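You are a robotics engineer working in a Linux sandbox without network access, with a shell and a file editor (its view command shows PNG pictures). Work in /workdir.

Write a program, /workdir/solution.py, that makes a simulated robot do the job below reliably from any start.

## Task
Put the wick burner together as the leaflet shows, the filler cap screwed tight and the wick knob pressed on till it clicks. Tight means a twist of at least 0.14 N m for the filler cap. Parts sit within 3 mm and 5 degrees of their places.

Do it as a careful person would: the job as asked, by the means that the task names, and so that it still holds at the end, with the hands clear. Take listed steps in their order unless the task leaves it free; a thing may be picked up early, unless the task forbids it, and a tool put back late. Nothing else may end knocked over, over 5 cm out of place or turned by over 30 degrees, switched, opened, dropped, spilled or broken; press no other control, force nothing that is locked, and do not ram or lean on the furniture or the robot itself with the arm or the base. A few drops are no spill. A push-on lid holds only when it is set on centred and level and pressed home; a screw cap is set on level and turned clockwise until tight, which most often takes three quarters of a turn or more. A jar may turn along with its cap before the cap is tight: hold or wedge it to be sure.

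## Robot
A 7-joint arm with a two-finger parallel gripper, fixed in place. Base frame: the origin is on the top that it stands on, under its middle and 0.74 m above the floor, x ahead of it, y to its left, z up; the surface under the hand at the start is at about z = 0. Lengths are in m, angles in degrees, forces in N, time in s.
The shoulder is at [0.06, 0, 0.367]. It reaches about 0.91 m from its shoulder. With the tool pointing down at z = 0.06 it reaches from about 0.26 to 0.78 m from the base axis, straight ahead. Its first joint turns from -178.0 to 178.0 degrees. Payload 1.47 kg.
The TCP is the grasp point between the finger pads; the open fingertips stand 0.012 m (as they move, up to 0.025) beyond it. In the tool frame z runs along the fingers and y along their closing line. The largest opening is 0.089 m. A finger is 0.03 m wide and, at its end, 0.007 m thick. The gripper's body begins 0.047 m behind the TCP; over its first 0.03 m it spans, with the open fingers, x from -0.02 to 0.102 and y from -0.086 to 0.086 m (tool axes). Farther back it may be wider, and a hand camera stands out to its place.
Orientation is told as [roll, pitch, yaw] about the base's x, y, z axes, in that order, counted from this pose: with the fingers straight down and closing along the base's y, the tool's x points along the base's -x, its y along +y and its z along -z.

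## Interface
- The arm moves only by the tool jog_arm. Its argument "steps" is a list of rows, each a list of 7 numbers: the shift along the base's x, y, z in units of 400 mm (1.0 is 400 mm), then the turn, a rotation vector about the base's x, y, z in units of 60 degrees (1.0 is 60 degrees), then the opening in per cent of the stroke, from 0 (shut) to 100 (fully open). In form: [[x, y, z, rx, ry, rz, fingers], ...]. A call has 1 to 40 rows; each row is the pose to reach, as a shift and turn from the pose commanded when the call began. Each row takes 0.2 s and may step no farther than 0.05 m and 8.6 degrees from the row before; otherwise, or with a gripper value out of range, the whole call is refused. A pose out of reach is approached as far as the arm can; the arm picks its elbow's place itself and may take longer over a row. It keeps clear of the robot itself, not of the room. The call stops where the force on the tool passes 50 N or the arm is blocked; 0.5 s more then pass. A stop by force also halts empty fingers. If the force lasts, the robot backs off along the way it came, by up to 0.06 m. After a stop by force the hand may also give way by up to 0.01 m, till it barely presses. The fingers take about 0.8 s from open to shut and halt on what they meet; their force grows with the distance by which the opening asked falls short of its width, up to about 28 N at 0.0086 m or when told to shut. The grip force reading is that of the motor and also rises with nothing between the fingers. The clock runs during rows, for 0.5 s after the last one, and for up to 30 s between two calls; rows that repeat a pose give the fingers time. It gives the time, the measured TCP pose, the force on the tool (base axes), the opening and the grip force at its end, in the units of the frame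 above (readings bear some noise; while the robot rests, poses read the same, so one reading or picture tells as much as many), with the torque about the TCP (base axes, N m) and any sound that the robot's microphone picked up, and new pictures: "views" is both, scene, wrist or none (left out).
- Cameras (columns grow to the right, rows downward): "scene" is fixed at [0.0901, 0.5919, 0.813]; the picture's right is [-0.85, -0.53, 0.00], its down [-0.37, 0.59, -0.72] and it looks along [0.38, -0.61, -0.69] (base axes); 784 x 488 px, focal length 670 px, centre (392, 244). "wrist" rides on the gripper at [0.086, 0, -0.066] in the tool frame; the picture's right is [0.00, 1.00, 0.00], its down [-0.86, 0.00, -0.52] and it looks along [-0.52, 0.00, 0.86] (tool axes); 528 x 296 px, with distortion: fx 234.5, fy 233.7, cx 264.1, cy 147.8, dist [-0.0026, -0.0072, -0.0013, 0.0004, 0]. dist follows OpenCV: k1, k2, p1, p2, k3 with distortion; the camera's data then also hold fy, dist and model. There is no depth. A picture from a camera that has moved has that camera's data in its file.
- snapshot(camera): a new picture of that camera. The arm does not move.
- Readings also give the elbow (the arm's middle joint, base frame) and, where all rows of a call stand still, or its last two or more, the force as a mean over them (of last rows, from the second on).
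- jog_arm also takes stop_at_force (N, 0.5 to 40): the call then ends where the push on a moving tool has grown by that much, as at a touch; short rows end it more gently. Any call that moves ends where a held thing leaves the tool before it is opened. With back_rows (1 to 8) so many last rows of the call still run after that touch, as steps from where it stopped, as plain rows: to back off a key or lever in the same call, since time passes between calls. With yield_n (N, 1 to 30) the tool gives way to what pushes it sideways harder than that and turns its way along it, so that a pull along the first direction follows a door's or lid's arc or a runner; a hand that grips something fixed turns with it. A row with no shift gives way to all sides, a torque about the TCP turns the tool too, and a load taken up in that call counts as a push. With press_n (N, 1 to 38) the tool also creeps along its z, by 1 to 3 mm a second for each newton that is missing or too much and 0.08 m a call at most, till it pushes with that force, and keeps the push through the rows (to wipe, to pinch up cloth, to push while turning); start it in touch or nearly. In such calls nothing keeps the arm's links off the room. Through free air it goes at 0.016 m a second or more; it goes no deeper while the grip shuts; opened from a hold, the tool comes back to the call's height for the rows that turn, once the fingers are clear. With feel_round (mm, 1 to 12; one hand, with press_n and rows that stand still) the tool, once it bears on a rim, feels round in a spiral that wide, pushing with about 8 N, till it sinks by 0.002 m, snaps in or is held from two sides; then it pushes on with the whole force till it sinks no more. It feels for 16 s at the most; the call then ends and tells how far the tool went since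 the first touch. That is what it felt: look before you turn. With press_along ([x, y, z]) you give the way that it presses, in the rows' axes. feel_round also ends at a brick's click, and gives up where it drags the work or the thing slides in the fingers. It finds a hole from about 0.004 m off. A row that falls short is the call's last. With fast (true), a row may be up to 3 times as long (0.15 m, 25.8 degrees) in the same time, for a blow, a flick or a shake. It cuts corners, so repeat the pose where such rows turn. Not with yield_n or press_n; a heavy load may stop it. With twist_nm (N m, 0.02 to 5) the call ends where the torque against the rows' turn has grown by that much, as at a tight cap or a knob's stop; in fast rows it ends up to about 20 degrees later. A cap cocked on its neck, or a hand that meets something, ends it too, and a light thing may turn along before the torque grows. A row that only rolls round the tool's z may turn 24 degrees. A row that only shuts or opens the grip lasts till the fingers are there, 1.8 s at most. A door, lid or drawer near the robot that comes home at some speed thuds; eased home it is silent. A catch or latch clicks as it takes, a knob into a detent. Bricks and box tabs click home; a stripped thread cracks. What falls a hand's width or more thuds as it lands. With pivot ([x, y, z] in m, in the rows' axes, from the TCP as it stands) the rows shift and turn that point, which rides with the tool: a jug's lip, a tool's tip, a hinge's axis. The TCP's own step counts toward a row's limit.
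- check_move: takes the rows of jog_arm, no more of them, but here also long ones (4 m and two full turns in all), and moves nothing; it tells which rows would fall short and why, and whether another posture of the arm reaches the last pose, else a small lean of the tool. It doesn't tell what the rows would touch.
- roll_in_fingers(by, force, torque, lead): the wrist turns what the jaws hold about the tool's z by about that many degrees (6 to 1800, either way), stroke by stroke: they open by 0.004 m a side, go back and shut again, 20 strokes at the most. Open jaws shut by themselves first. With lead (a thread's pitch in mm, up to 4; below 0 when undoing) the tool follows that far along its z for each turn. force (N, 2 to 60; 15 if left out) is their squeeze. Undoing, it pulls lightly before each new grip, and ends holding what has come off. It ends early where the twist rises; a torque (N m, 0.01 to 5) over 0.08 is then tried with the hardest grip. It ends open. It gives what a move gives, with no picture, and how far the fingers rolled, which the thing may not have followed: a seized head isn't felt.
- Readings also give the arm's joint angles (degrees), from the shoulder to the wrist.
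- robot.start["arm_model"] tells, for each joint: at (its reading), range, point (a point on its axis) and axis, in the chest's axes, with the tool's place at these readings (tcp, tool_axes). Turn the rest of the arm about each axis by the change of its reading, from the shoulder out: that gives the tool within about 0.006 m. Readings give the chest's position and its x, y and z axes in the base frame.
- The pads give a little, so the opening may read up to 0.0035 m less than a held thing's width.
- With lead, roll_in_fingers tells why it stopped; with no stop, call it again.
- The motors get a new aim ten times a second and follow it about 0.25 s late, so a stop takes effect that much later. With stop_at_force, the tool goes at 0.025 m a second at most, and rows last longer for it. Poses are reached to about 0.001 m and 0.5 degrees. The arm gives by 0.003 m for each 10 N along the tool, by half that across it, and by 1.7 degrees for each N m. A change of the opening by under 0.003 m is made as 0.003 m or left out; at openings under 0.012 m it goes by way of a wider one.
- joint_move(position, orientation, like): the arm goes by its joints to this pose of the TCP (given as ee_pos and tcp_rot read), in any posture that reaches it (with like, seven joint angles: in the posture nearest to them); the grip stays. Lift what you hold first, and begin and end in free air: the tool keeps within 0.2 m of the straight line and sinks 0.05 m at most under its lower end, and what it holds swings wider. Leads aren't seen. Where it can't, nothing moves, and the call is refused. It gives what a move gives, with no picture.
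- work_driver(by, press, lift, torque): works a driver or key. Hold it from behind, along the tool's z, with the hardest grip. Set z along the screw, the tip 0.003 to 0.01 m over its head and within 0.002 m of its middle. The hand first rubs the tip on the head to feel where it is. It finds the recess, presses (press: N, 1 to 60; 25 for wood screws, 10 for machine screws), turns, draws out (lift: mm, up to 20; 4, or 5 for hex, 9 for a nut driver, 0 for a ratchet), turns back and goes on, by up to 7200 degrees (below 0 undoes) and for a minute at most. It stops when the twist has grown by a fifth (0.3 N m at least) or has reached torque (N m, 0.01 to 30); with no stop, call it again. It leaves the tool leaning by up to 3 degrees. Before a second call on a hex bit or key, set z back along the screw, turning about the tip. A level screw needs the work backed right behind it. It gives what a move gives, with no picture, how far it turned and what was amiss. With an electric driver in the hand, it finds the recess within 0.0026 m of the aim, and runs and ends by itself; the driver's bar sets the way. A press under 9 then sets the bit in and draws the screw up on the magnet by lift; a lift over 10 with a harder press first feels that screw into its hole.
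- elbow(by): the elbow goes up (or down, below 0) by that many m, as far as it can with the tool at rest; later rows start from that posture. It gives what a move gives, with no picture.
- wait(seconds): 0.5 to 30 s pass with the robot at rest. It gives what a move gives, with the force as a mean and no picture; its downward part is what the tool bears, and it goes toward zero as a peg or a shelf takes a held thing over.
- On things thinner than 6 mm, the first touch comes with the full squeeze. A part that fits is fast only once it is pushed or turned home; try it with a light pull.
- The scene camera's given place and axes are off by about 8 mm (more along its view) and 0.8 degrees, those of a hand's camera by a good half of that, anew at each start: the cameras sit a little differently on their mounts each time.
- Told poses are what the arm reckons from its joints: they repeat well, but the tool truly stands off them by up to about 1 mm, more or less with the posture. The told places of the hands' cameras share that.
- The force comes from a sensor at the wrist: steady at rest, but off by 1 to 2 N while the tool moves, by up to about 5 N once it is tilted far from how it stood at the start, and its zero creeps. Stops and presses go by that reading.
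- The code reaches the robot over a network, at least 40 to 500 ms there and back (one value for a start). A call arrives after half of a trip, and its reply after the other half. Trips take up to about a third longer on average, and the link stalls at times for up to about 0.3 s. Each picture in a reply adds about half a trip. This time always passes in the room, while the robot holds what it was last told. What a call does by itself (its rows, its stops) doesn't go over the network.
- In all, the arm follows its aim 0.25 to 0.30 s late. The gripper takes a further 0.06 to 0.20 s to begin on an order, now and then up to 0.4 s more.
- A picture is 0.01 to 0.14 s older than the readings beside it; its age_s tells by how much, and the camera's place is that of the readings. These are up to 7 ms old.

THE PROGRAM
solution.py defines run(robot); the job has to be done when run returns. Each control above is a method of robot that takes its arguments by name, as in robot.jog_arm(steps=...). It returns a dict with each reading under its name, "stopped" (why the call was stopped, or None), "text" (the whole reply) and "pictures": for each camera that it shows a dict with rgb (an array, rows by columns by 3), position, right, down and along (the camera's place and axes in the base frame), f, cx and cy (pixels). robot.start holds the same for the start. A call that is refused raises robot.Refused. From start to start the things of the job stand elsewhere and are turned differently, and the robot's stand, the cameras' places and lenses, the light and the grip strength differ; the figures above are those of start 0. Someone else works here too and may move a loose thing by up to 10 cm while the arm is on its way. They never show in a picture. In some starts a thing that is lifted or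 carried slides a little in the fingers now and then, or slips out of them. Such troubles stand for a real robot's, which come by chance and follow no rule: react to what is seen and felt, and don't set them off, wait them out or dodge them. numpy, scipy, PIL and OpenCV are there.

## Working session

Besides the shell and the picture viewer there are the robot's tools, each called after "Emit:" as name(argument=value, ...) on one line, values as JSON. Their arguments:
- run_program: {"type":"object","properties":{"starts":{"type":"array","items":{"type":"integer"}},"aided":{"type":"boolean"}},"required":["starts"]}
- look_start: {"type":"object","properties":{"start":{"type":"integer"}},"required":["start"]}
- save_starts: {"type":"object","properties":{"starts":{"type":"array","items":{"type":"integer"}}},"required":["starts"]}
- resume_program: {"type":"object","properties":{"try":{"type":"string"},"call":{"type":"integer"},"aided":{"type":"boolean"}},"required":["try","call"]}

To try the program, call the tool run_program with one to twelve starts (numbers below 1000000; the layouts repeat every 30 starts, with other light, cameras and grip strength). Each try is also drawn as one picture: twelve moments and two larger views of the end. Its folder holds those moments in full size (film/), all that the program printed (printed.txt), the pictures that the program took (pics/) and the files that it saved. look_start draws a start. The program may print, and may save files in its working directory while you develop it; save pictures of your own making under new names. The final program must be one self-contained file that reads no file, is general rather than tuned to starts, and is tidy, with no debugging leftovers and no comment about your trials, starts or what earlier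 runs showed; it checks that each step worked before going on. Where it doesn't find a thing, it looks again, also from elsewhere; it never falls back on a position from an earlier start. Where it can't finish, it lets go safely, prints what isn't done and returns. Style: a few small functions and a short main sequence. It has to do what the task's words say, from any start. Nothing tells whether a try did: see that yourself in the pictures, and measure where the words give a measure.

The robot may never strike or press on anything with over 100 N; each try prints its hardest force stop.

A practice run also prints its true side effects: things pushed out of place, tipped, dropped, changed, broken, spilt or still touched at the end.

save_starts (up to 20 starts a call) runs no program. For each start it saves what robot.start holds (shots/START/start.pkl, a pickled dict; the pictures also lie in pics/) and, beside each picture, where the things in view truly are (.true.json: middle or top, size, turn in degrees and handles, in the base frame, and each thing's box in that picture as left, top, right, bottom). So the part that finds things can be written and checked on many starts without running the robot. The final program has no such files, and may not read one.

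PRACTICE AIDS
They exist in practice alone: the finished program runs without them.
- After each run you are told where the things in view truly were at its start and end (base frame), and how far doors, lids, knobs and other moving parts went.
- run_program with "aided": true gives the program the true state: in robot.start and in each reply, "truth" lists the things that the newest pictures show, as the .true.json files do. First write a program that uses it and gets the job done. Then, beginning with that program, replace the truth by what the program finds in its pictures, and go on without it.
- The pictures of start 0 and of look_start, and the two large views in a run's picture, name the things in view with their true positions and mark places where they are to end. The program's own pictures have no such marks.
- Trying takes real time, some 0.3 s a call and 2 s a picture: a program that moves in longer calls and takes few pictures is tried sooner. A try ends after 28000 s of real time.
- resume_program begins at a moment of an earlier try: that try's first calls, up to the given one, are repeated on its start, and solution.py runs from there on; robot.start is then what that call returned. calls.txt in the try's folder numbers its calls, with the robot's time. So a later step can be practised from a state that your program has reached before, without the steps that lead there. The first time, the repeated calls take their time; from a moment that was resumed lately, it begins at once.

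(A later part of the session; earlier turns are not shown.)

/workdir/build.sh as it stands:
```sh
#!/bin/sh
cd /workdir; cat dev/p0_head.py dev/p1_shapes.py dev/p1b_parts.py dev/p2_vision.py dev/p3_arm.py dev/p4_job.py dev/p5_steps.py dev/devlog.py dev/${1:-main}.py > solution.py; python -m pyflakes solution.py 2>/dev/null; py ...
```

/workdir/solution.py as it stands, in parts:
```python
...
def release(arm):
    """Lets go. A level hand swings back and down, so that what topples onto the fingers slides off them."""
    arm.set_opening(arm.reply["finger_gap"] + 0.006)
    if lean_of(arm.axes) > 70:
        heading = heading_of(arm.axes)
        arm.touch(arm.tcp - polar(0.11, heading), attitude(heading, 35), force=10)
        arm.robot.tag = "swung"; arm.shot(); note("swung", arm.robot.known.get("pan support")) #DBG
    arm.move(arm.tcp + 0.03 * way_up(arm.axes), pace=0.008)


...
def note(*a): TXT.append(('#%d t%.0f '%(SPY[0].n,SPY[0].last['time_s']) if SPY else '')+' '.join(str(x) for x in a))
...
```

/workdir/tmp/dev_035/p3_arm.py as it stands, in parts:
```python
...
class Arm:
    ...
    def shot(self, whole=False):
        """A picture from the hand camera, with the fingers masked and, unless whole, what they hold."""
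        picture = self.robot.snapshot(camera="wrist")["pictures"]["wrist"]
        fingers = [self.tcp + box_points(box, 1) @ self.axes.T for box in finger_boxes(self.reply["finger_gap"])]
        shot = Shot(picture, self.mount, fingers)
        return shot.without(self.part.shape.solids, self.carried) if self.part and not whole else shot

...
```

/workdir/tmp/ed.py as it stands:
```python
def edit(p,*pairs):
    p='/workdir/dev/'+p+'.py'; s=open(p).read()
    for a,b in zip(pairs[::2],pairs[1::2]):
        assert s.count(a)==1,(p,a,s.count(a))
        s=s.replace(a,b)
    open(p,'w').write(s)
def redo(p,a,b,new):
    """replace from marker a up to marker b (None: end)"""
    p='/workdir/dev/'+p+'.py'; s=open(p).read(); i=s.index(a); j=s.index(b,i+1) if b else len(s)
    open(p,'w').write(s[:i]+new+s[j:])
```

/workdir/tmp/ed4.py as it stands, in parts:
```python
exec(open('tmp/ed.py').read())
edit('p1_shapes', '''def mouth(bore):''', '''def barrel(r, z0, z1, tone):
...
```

View /workdir/runs/041_start145/film.png

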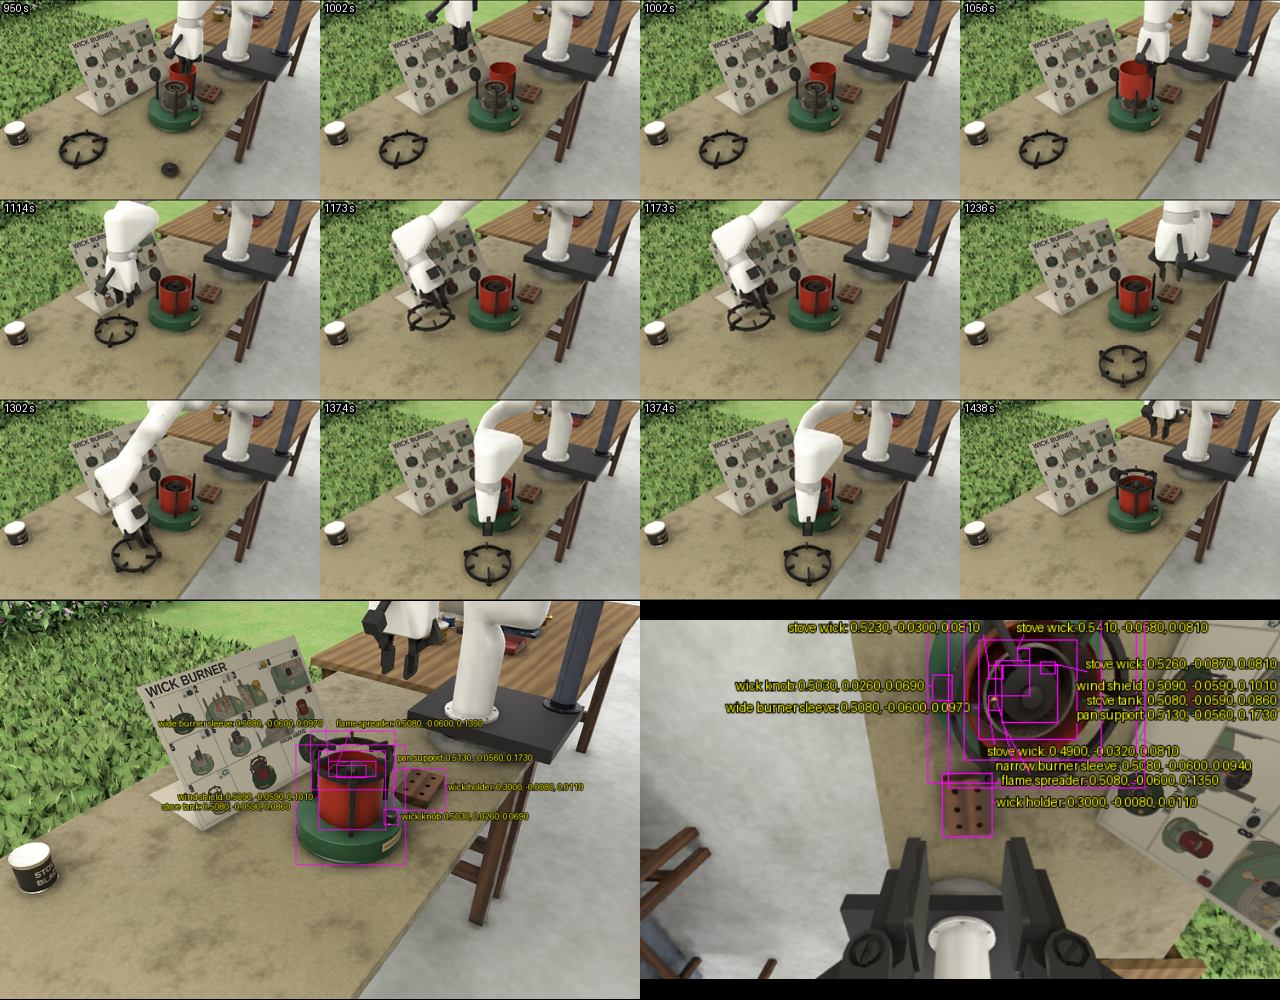

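```bash
cd /workdir && python - <<'E'
exec(open('tmp/ed.py').read())
edit('p5_steps', '''        arm.robot.tag = "swung"; arm.shot(); note("swung", arm.robot.known.get("pan support")) #DBG
''', '')
E
./build.sh && python -c "import ast;ast.parse(open('solution.py').read())" && wc -l solution.py && rm -rf tmp/dev_042 && cp -r dev tmp/dev_042 && cat dev/p3_arm.py
```

```text
1448 solution.py
# ---------------------------------------------------------------- the arm

STROKE = 0.089
HIGH = 0.30
SHOULDER = np.array([0.06, 0.0, 0.367])
PLINTH = Solid(0.07, 0, 0.3, SHOULDER * [1, 1, 0])
LENS, GAZE = np.array([0.086, 0.0, -0.066]), np.array([-0.423, 0.0, 0.906])
# Boxes (low corner, high corner) in the tool frame round the camera, its bracket, the palm, its plug and the wrist.
BODY = [([0.066, -0.018, -0.092], [0.107, 0.018, -0.045]), ([0.030, -0.010, -0.135], [0.080, 0.010, -0.070]),
        ([-0.030, -0.058, -0.170], [0.030, 0.058, -0.062]), ([-0.062, -0.020, -0.170], [0.042, 0.020, -0.080]),
        ([-0.055, -0.055, -0.330], [0.055, 0.055, -0.170])]


def attitude(heading, lean=0.0):
    """The tool's axes, as columns."""
    return turn(heading * UP) @ np.diag([1.0, -1.0, -1.0]) @ turn([0, lean, 0])


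def heading_of(axes):
    return bearing(axes[:, 1]) + 90


def lean_of(axes):
    return np.degrees(np.arccos(min(1, -axes[2, 2])))


def way_up(axes):
    """The hand's way out for each unit of height: straight up, and backwards too if it leans far."""
    return UP - axes[:, 2] * [1, 1, 0] * (lean_of(axes) > 20)


def outward_of(tcp, axes):
    """The bearing of the wrist from the shoulder."""
    return bearing(tcp - 0.27 * axes[:, 2] - SHOULDER)


def twist_of(tcp, axes):
    """About how far the last joint is from its mid range."""
    return wrap(heading_of(axes) - outward_of(tcp, axes))


def posture(tcp, axes):
    """The bends of the shoulder, the elbow and the wrist at a hand pose, elbow on top, and points along the forearm."""
    side = polar(1, outward_of(tcp, axes) + 90)
    offset = np.cross(axes[:, 2], side)
    wrist = tcp - 0.247 * axes[:, 2] - 0.076 * offset / np.linalg.norm(offset) - SHOULDER
    span = np.linalg.norm(wrist)
    cosines = [wrist[2] / span, (span ** 2 - 0.0347) / (0.5954 * span), (span ** 2 - 0.212) / 0.2091]
    slope, rise, bend = np.degrees(np.arccos(np.clip(cosines, -1, 1)))
    shoulder, elbow = slope - rise - 10.2, bend + 23
    along = turn((shoulder + elbow) * side) @ UP
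    forearm = [wrist - back * along + out * side
               for back in np.arange(0, 0.35, 0.02) for out in ((-0.055, 0, 0.035) if back < 0.11 else (0,))]
    return (shoulder, elbow, np.degrees(np.arccos(along @ axes[:, 2]))), SHOULDER + forearm


def summit(tcp, axes, height):
    """The pose at a height above a hand pose. Away from the robot, it is upright and drawn in as the reach asks."""
    top = tcp + max(height - tcp[2], 0) * way_up(axes)
    if apart(top, SHOULDER) > 0.35:
        axes = attitude(heading_of(axes))
    while apart(top, SHOULDER) > 0.35 and posture(top, axes)[0][1] < 45:
        top -= polar(0.01, outward_of(top, axes))
    return top, axes


def fingertip(gap):
    """How far the fingers reach beyond the TCP."""
    return np.sqrt(0.055 ** 2 - (gap / 2 - 0.009) ** 2) - 0.030


def finger_boxes(gap):
    """Boxes round both fingers and their links."""
    tip, y = fingertip(gap), gap / 2
    one = [([-0.015, y, tip - 0.018], [0.015, y + 0.007, tip]),
           ([-0.016, y, tip - 0.038], [0.016, y + 0.013, tip - 0.018]),
           ([-0.017, y, tip - 0.052], [0.017, y + 0.028, tip - 0.038]),
           ([-0.020, y, -0.085], [0.020, max(y + 0.042, 0.06), tip - 0.052])]
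    return [np.array(box) * [1, way, 1] for box in one for way in (1, -1)]


def box_points(box, pitch):
    """Points on a box's faces."""
    ticks = [np.linspace(a, b, 2 + int(abs(b - a) / pitch)) for a, b in zip(*box)]
    points = np.stack(np.meshgrid(*ticks), -1).reshape(-1, 3)
    return points[(points[:, None] == box).any((1, 2))]


def facing(point, heading, lean, distance):
    """The hand pose from which the camera has a point in clear view above the fingers."""
    axes = attitude(heading, lean)
    return point - axes @ (LENS + distance * GAZE), axes


def in_hand(tcp, axes, pose):
    """A pose in the tool frame."""
    return np.r_[(pose[:3] - tcp) @ axes, angles(axes.T @ turn(pose[3:]))]


def hand_for(hold, pose):
    """The hand pose that puts what it holds at a pose."""
    axes = turn(pose[3:]) @ turn(hold[3:]).T
    return pose[:3] - axes @ hold[:3], axes


class Arm:
    """The robot with its latest readings. hold is the pose in the tool frame of the part that it holds."""

    def __init__(self, robot):
        self.robot, self.reply, self.opening = robot, robot.start, 0.0
        self.mount, self.part, self.hold, self.tried = np.zeros(6), None, None, []

    @property
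    def tcp(self):
        return np.array(self.reply["ee_pos"])

    @property
    def axes(self):
        return Rotation.from_euler("xyz", self.reply["tcp_rot"], degrees=True).as_matrix() @ np.diag([-1, 1, -1])

    @property
    def carried(self):
        """The pose of the held part."""
        return np.r_[self.tcp + self.axes @ self.hold[:3], angles(self.axes @ turn(self.hold[3:]))]

    @property
    def high(self):
        """The height at which the hand and what it holds pass over everything."""
        return HIGH + (np.linalg.norm(self.hold[[0, 2]]) if self.part else 0)

    def path(self, stops, pace, sweep=8.0):
        """Poses through the stops, on arcs round the shoulder, spinning the way round that the last joint allows."""
        tcp, axes, joint, poses = self.tcp, self.axes, self.reply["joint angles"][6], []
        twist = wrap(twist_of(tcp, axes) + joint) - joint
        for end, end_axes in stops:
            swing = wrap(outward_of(end, end_axes) - outward_of(tcp, axes))
            spin = twist_of(end, end_axes) - twist
            spin = wrap(spin) if abs(wrap(spin)) < 20 else spin
            shift = turn(-swing * UP) @ (end - SHOULDER) - (tcp - SHOULDER)
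            tilt = angles((turn((swing + spin) * UP) @ axes).T @ end_axes)
            length = np.linalg.norm(shift) + np.radians(abs(swing)) * apart([tcp, end], SHOULDER).max()
            count = int(max(length / pace, (max(abs(spin), abs(swing + spin)) + np.linalg.norm(tilt)) / sweep)) + 1
            poses += [(SHOULDER + turn(s * swing * UP) @ (tcp - SHOULDER + s * shift),
                       turn(s * (swing + spin) * UP) @ axes @ turn(s * tilt)) for s in np.arange(1, count + 1) / count]
            tcp, axes, twist = end, end_axes, twist + spin
        return poses

    def rows(self, poses):
        opening = 100 * self.opening / STROKE
        return [[*((tcp - self.tcp) / 0.4).tolist(), *(angles(axes @ self.axes.T) / 60).tolist(), opening]
                for tcp, axes in poses]

    def reaches(self, stops):
        text = self.robot.check_move(steps=self.rows(self.path(stops, 0.2, 45)))["text"]
        if "every row is in reach" not in text: note("   ?", text[18:110].replace("\n", " ")) #DBG
        return "every row is in reach" in text

    def jog(self, poses, **feel):
        """Tells whether the hand got through the poses. It may be stopped only by what it feels for."""
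        self.reply = self.robot.jog_arm(steps=self.rows(poses), **feel)
        shut = self.part and self.reply["finger_gap"] < max(self.part.width / 2 - 0.002, 0.0012)
        if shut or self.part and "left the tool" in self.reply["text"]:
            name, self.part = self.part.name, None
            raise Lost(name, self.carried)
        if self.reply["stopped"] and (not feel or "blocked" in self.reply["stopped"]):
            raise Trouble(self.reply["stopped"])
        return not self.reply["stopped"] and "out of reach" not in self.reply["text"]

    def follow(self, stops, pace=0.035, rest=0, **feel):
        poses = self.path(stops, pace)
        poses += poses[-1:] * rest
        count = 40 if pace < 0.01 else 18
        return all(self.jog(poses[k:k + count], **feel) for k in range(0, len(poses), count))

    def move(self, tcp, axes=None, **options):
        return self.follow([(tcp, self.axes if axes is None else axes)], **options)

    def touch(self, tcp, axes, pace=0.004, force=4):
        """Feels its way to a pose, trying again after each stop until it gets no farther."""
        before = np.inf
        while np.linalg.norm(self.tcp - before) > 0.001:
            before = self.tcp
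            if self.move(tcp, axes, pace=pace, rest=1, stop_at_force=force):
                return True
        return False

    def route(self, tcp, axes):
        """Stops that lead to a pose over the top of everything."""
        return [summit(self.tcp, self.axes, self.high), summit(tcp, axes, self.high), (tcp, axes)]

    def descent(self, tcp, axes):
        """The poses on the way down at the end of the route to a pose."""
        stops = self.route(tcp, axes)
        return self.path(stops, 0.015)[len(self.path(stops[:2], 0.015)):]

    def travel(self, tcp, axes):
        return self.follow(self.route(tcp, axes), rest=1)

    def home(self, outward):
        """Rises and takes up an easy posture, with the elbow on top."""
        tcp, axes = SHOULDER * [1, 1, 0] + polar(0.42, outward, self.high + 0.06), attitude(outward)
        if not self.travel(tcp, axes) or np.abs(self.reply["joint angles"][2::2]).max() > 15:
            orientation = Rotation.from_matrix(axes @ np.diag([-1, 1, -1])).as_euler("xyz", degrees=True)
            with suppress(self.robot.Refused):
                self.reply = self.robot.joint_move(position=tcp.tolist(), orientation=orientation.tolist(),
                                                   like=[float(outward), 0, 0, 115, 0, 65, 0])
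            if np.abs(self.reply["joint angles"][2::2]).max() > 15: note("home failed", self.reply["joint angles"]) #DBG

    def set_opening(self, opening):
        self.part, self.opening = None, opening
        self.jog([(self.tcp, self.axes)] * 3)

    def shot(self, whole=False):
        """A picture from the hand camera, with the fingers masked and, unless whole, what they hold."""
        picture = self.robot.snapshot(camera="wrist")["pictures"]["wrist"]
        fingers = [self.tcp + box_points(box, 1) @ self.axes.T for box in finger_boxes(self.reply["finger_gap"])]
        shot = Shot(picture, self.mount, fingers)
        return shot.without(self.part.shape.solids, self.carried) if self.part and not whole else shot

    def view(self, tcp, axes):
        self.travel(tcp, axes)
        return self.shot()
```

```bash
cd /workdir && cat dev/p4_job.py dev/main.py
```

```text
# ---------------------------------------------------------------- the bench

SEEN = 0.27
HOVER = 0.08
REACH = 0.93
LEANS = (-34, -28, -22, -15, -8, 0, 8, 16, 24, 30, 35, 40)


def extent(shape):
    return max(apart(s.at, UP) + s.r for s in shape.solids)


class Bench:
    """What is known of the table: the things' shapes and poses, its first and latest pictures and its hue."""

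    def __init__(self):
        self.shapes = {"tank": TANK, "leaflet": LEAFLET, "wick holder": HOLDER}
        self.shapes.update((name, part.shape) for name, part in PARTS.items())
        self.parts, self.holes, self.poses, self.upset = dict(PARTS), dict(zip(WICKS, HOLES)), {}, set()
        self.before, self.shots, self.hue = [], [], None

    @property
    def tank(self):
        return self.poses["tank"]

    @property
    def outward(self):
        return bearing(self.tank[:3] - SHOULDER)

    def on_tank(self, seat):
        return upright(placed(seat[:3], self.tank), self.tank[5] + seat[5])

    def solids(self, *but):
        return [s for name, pose in self.poses.items() if name not in but for s in solids_at(self.shapes[name], pose)]

    def put(self, name, pose):
        """Notes where a thing is. The wicks that are left in their holes go with the holder."""
        self.poses[name] = pose
        if name == "wick holder":
            self.poses.update((wick, upright(placed(hole, pose))) for wick, hole in self.holes.items())
        elif name in self.holes and apart(pose, placed(self.holes[name], self.poses["wick holder"])) > 0.012:
            del self.holes[name]

    def lose(self, name, place):
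        """Notes that a part has come down at a place, whichever way up."""
        self.put(name, upright(place[:3] * [1, 1, 0], self.poses[name][5]))
        self.upset.add(name)

    def join(self, name, seat, distinct):
        """Makes a part one with the tank. Its edges, if distinct, help to find the tank from then on."""
        tank, shape = self.shapes["tank"], self.shapes.pop(name)
        self.shapes["tank"] = tank._replace(solids=tank.solids + solids_at(shape, seat),
                                            edges=tank.edges + [moved(edge, seat) for edge in shape.edges if distinct])
        del self.poses[name]
        self.upset.discard(name)

    def ring(self, shots, places, radius):
        """The shares of a ring round each place that show as bare table and as something else."""
        bare, shown = np.zeros((2, len(places)))
        for shot in shots:
            pixels = shot.project(places[:, None] + polar(radius, np.arange(0, 360, 20)))
            bare += (shot.shows(pixels) & (np.linalg.norm(shot.hue(pixels) - self.hue, axis=-1) < 0.08)).sum(1)
            shown += shot.shows(pixels).sum(1)
        return np.array([bare, shown - bare]) / (shown + 2)

    def cleared(self, shots, name, near, span=0.0):
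        """The pictures with all other things round a place masked."""
        own = self.holes if name == "wick holder" else ()
        others = [s for s in self.solids(name, *own) if apart(s.at, near) < span + 0.35]
        return [shot.without([s._replace(r=s.r + 0.002, bore=0) for s in others]) for shot in shots]

    def seek(self, name, shots, near, span, swing=180):
        """The match and the pose of a thing with bare table round it. An upset part must be where nothing else was."""
        def merit(places):
            share = (2 * self.ring(shots, places, extent(shape) + 0.015)[0]).clip(0, 1)
            if name == "wick holder" or shape.rough and name in self.upset:
                height = shape.solids[0].z1
                share *= (2 * self.ring(shots, places + 0.5 * height * UP, 0.4 * height)[1]).clip(0, 1)
            if name in self.upset:
                share *= (1.5 - 1.5 * self.ring(self.before, places, 0.5 * extent(shape))[1]).clip(0, 1)
            return share * (apart(places, SHOULDER) < REACH)

        shots, near, found = self.cleared(shots, name, near, span), near * [1, 1, 0, 0, 0, 1], []
        parts = [PARTS[name], *FALLEN.get(name, [])[:1]] if name in self.upset else []
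        for shape in [part.shape for part in parts] or [self.shapes[name]]:
            found.append(find(shape, shots, near, span, merit, 180 if parts else swing))
        return max(found, key=first)


# ---------------------------------------------------------------- choosing where the hand goes

def hand_points(gap):
    return np.vstack([box_points(box, 0.006) for box in finger_boxes(gap) + BODY])


def hull_points(shape):
    return np.vstack([s.at + polar(s.r, np.arange(0, 360, 30), z) for s in shape.solids for z in (s.z0, s.z1)])


def clearance(points, solids, least=0.02):
    """The least distance from the points to the solids, taken as reaching down to the table."""
    low, high = points.min(0), points.max(0)
    for s in solids:
        if s.z1 + least > low[2] and apart(s.at, s.at.clip(low, high)) < s.r + least:
            radius = apart(points, s.at)
            gaps = np.array([np.maximum(radius - s.r, s.bore - radius if s.bore else -1), points[:, 2] - s.z1])
            least = min(least, np.linalg.norm(gaps.clip(0), axis=0).min())
    return least


def strain(tcp, axes, hover):
    """How awkward it is to come down to a hand pose. The arm sways where its shoulder and wrist are both straight."""
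    twist, lean = abs(twist_of(tcp, axes)), lean_of(axes)
    if lean < 20 or axes[2, 0] < 0:
        allowed = twist < (155 if lean < 20 else 80)
    else:
        allowed = 135 < twist < 165 or twist < 80 and apart(tcp, SHOULDER) > 0.6
    if not allowed:
        return np.inf
    shoulder, elbow, wrist = np.transpose([posture(tcp + h * way_up(axes), axes)[0] for h in np.linspace(0, hover, 4)])
    if elbow.min() < 29 or elbow.max() > 174:
        return np.inf
    sway, cramp = max(0, 25 - np.hypot(shoulder, wrist).min()), max(0, -35 - shoulder.min())
    return lean * (2 + np.sin(np.radians(twist))) + 0.03 * twist + 2 * (sway + cramp)


def room_for(hand, tcp, axes, solids):
    """How near the hand's points or the forearm come to the solids or the table."""
    points = tcp + hand @ axes.T
    forearm = clearance(posture(tcp, axes)[1], solids, 0.08) - 0.045
    return min(clearance(points, solids), forearm, 4 * points[:, 2].min())


def burden(hand, laden, tcp, axes, solids, hover):
    """How awkward and how tight it is to come down to a hand pose, with the hand's points alone and with its load's."""
    cost = strain(tcp, axes, hover)
    room = room_for(hand, tcp, axes, solids) if cost < np.inf else 0
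    for share in (1, 0.65, 0.4, 0.2):
        if room > 0.001 and lean_of(axes) > 20:
            room = min(room, room_for(laden, tcp + share * hover * way_up(axes), axes, solids))
    return cost + 0.08 / (room + 0.001) if room > 0.001 else np.inf


def approach(arm, options, gap, solids, hover=0.0):
    """Takes the hand to above the best pose in reach: easy, roomy, untried, with no drawback. Returns its number."""
    if abs(arm.reply["joint angles"][2]) > 45:
        arm.home(outward_of(arm.tcp, arm.axes))
    hand, ranked = hand_points(gap), []
    laden = np.vstack([hand, placed(hull_points(arm.part.shape), arm.hold)]) if arm.part else hand
    for number, (tcp, axes, *drawback) in enumerate(options):
        tries = sum(np.linalg.norm(tcp - at) < 0.08 and axes[:, 0] @ way > 0.7 for at, way in arm.tried)
        cost = burden(hand, laden, tcp, axes, solids, hover) + sum(drawback) + 10 * tries
        if cost < np.inf:
            ranked.append((cost, number))
    for cost, number in sorted(ranked)[:150]:
        tcp, axes, *_ = options[number]
        above = tcp + hover * way_up(axes)
        if any(room_for(laden, *pose, solids) < 0.002 for pose in arm.descent(above, axes)[:-1]):
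            note("   descent refused") #DBG
            continue
        if arm.reaches(arm.route(above, axes) + [(tcp - 0.007 * way_up(axes), axes)]) and arm.travel(above, axes):
            arm.tried.append((tcp, axes[:, 0]))
            note("chose #%d of %d twist %.0f lean %.0f room %.1f posture %s" % (sorted(ranked).index((cost, number)), len(ranked), twist_of(tcp, axes), np.degrees(np.arcsin(axes[2, 0])), 1e3 * room_for(hand, tcp, axes, solids), np.round(posture(tcp, axes)[0])), np.round(arm.reply["joint angles"])) #DBG
            return number
    raise Blocked("the hand cannot get there")


def grips(part, pose):
    """The hand poses that would grip a part, with their drawbacks.

    A grip should be central and, on a part that is to be tipped, leaning well to the side that is to rise.
    """
    for way in part.ways:
        for heading in pose[5] + way + np.array([90, -90] if part.wall else [90]):
            for lean in (-34, 35) if part.wall and part.ends else LEANS:
                axes, slope = attitude(heading, lean), np.sin(np.radians(lean))
                leverage = abs(lean) if len(part.ends) > 1 else -lean * np.cos(np.radians(way))
                drawback = 8 * max(0, 34 - leverage) + 2 * max(0, lean) if part.ends else 0
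                for off in np.unique([-part.play, 0, part.play]):
                    middle = polar(part.wall, pose[5] + way, part.tip + 0.015 * abs(slope))
                    middle += polar(part.ahead * slope + off, heading)
                    yield pose[:3] + middle - fingertip(part.width) * axes[:, 2], axes, drawback + 200 * bool(off)


# ---------------------------------------------------------------- finding the things

def find_tank(arm, rough):
    """Looks for the tank with the hand camera, first at its rough place and then round about."""
    for swing in (0, 30, -30, 60, -60, 90, -90):
        heading = bearing(rough - SHOULDER) + swing
        near = PLINTH.at + polar(np.clip(apart(rough, SHOULDER), 0.35, 0.6), heading)
        shot = arm.view(*facing(near, heading, 10, 0.42))
        _, drum = find(DRUM, [shot], upright(near), 0.25)
        _, tank = find(TANK, [shot], drum, 0.01)
        if match(TANK, refine(TANK, tank, [shot], LOOSE), [shot])[0] > 0.45:
            return tank
    raise Trouble("the tank is not to be seen")


def calibrate(arm, tank):
    """Finds how the hand camera sits on its mount from views round the tank. Returns the tank's pose."""
    marks = np.vstack([TUBES + 0.08 * UP, POSTS + 0.06 * UP, POSTS + 0.15 * UP])
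    outward, views = bearing(tank[:3] - SHOULDER), []

    def misfit(x):
        points = placed(marks, upright([x[0], x[1], 0], x[2]))
        return np.concatenate([(shot.project(points, x[3:]) - pixels).ravel() for shot, pixels in views]
                              + [x[3:6] / 0.003, x[6:] / 0.2])

    for heading, lean in 3 * [(0, 0), (40, 30), (110, 5), (-35, 35), (-100, -5)]:
        arm.robot.tag = "calibrate" #DBG
        shot = arm.view(*facing(tank[:3] + 0.075 * UP, outward + heading, lean, 0.26))
        _, drum = find(DRUM, [shot], tank, 0.12)
        _, seen = find(TANK, [shot], upright(drum, tank[5]), 0.01, swing=30)
        fit = refine(TANK, seen, [shot], LOOSE, (6, 4, 2.5, 1.5, 1.5))
        note("view %.2f" % match(TANK, fit, [shot])[0], fit) #DBG
        if apart(seen, tank) > 0.012:
            tank, views = seen, []
        if match(TANK, fit, [shot])[0] > 0.5:
            views.append((shot, shot.project(placed(marks, fit))))
            x = least_squares(misfit, np.r_[tank[[0, 1, 5]], arm.mount]).x
            tank, arm.mount[:] = upright([x[0], x[1], 0], x[2]), x[3:]
        if len(views) == 5:
            note("calibrated", x, np.abs(misfit(x)[:-6]).max()) #DBG
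            turned = [upright(tank, tank[5] + yaw) for yaw in (0, 120, 240)]
            return max(turned, key=lambda pose: match(TANK, pose, [shot for shot, _ in views])[0])
    raise Trouble("the tank is not to be made out")


def scan(arm, bench, swing=0):
    """Takes pictures of the whole table."""
    arm.robot.tag = "scan" #DBG
    bench.shots = []
    for out, heading, lean in ((-0.24, -75, 8), (-0.24, 75, 8), (0, 0, 20), (0.25, 0, 32), (0.2, -50, 20)):
        point = bench.tank[:3] + polar(out, bench.outward)
        bench.shots.append(arm.view(*facing(point, bench.outward + heading + swing, lean, 0.45)))


def look_at(arm, bench, name, headings=range(0, 360, 30), leans=(-15, 0, 15, 30), distance=None):
    """A picture of a thing with nothing in the way, not even what the hand holds."""
    point, solids = bench.poses[name][:3], bench.solids(name)
    aside = np.copysign(0.13, arm.hold[1]) if arm.part else 0
    views = [facing(point + polar(aside, heading - 90), heading, lean, distance or arm.high + 0.1)
             for heading in bench.outward + np.array(headings) for lean in ((0,) if arm.part else leans)]
    clear = [(tcp, axes) for tcp, axes in views
             if not hidden(point[None] + 0.025 * UP, tcp + axes @ LENS, solids + [PLINTH], 0.02)[0]] or views
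    arm.robot.tag = name + " above" #DBG
    approach(arm, clear, arm.opening, solids)
    return arm.shot()


def examine(arm, bench, name):
    """Looks at a part from all round to tell whether it stands on its foot, lies on its side or stands on its head."""
    near, size, shots, fits = bench.poses[name], extent(FALLEN[name][0].shape), [], []
    for side in range(-120, 121, 60):
        with suppress(Blocked):
            shots.append(look_at(arm, bench, name, (side - 20, side, side + 20), (-19,), 0.12 + 2.5 * size))
    shots = bench.cleared(shots or [look_at(arm, bench, name)], name, near)
    for part in (PARTS[name], *FALLEN[name]):
        _, pose = find(part.shape, shots, near, size)
        for way in (pose, upright(pose, pose[5] + 180)):
            hole = match(part.hole, way, shots, slack=0.0005)[0] - SEEN if part.hole else 0
            fits.append((match(part.shape, way, shots)[0] + max(hole, -0.01), way, part))
    score, pose, part = max(fits, key=first)
    note("examined", len(shots), [round(float(f[0]), 2) for f in fits]) #DBG
    report(arm, name, pose, "examined " + ("lying" if part.shape.period > 1 else "inverted" if part.brink else "standing")) #DBG
    bench.parts[name], bench.shapes[name], bench.poses[name] = part, part.shape, pose
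    return score > SEEN


def locate(arm, bench, name):
    """Finds a thing where it was last seen or, failing that, anywhere on the table. Returns a picture of it."""
    swing = 45 if name in bench.poses else 180
    for attempt in range(4):
        if attempt > 1:
            scan(arm, bench, 25 * (-1) ** attempt)
        if attempt > 1 or name not in bench.poses:
            score, bench.poses[name] = bench.seek(name, bench.shots, bench.tank, 0.6, swing)
            report(arm, name, bench.poses[name], "scan %.2f" % score) #DBG
        shot, upset = look_at(arm, bench, name), name in bench.upset
        score, pose = bench.seek(name, [shot], bench.poses[name], 0.006, 20)
        if score < 1.5 * SEEN or swing > 45 or upset:
            better, elsewhere = bench.seek(name, [shot], bench.poses[name], 0.3 if upset else 0.13, swing)
            if better > score + 0.03:
                score, pose = better, elsewhere
        report(arm, name, pose, "above %.2f" % score) #DBG
        if score > (1.4 if upset and attempt < 2 else 1) * SEEN:
            bench.put(name, pose)
            if not upset or name not in FALLEN or examine(arm, bench, name):
                bench.upset.discard(name)
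                return shot
        elif name in PARTS and swing == 45:
            bench.upset.add(name)
    if swing > 45:
        del bench.poses[name]
    raise Trouble(f"the {name} is not to be seen")


def check_others(bench, shot, name):
    """Follows any other thing that the picture shows to have left its place."""
    for other, pose in list(bench.poses.items()):
        middle = pose[None, :3] + 0.005 * UP
        if other in (name, "leaflet", *WICKS, *bench.upset) or not shot.shows(shot.project(middle[None])).all() \
                or hidden(middle, shot.camera()[0], bench.solids(other) + [PLINTH], 0.015)[0]:
            continue
        if match(bench.shapes[other], pose, [shot], slack=0.002)[0] < SEEN / 2:
            score, found = bench.seek(other, [shot], pose, 0.11, 45)
            note("check", other, "%.2f" % score, found - pose) #DBG
            if score > 1.3 * SEEN:
                bench.put(other, found)


def survey(arm, bench):
    """Finds the tank, the leaflet and all the parts."""
    _, rough = find(DRUM, [Shot(arm.robot.start["pictures"]["scene"])], upright(polar(0.35, 0)), 0.72)
    arm.home(np.clip(bearing(rough[:3] - SHOULDER), -90, 90))
    bench.put("tank", calibrate(arm, find_tank(arm, rough[:3])))
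    report(arm, "tank", bench.tank, "calibrated") #DBG
    LOG.append(("mount", arm.mount.copy())) #DBG
    scan(arm, bench)
    rings = [shot.project(bench.tank[:3] + polar(0.16, np.arange(0, 360, 3))[None]) for shot in bench.shots]
    bench.hue = np.median(np.vstack([shot.hue(ring)[shot.shows(ring)] for shot, ring in zip(bench.shots, rings)]), 0)
    score, leaflet = find(SHEET, [shot.without(bench.solids()) for shot in bench.shots], bench.tank, 0.5)
    report(arm, "leaflet", leaflet, "%.2f" % score) #DBG
    if score > SEEN / 2:
        bench.put("leaflet", leaflet)
    for name in ("wind shield", "filler cap", "pan support", "flame spreader", "wick holder", "wide sleeve",
                 "narrow sleeve", "wick knob"):
        arm.tried.clear()
        with suppress(Trouble):
            locate(arm, bench, name)
    bench.before = [shot.without(bench.solids()) for shot in bench.shots]


def run(robot):
    robot = Spy(robot) #DBG
    arm, bench, left = Arm(robot), Bench(), list(PARTS)
    try:
        survey(arm, bench)
        while left:
            note("=====", left[0]) #DBG
            fit(arm, bench, left[0])
            left.pop(0)
    except (Trouble, robot.Refused) as trouble:
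        print(f"Not done: {', '.join(left)} ({trouble})")
    except Exception: dump(); raise #DBG
    withdraw(arm, bench)
    dump() #DBG
```

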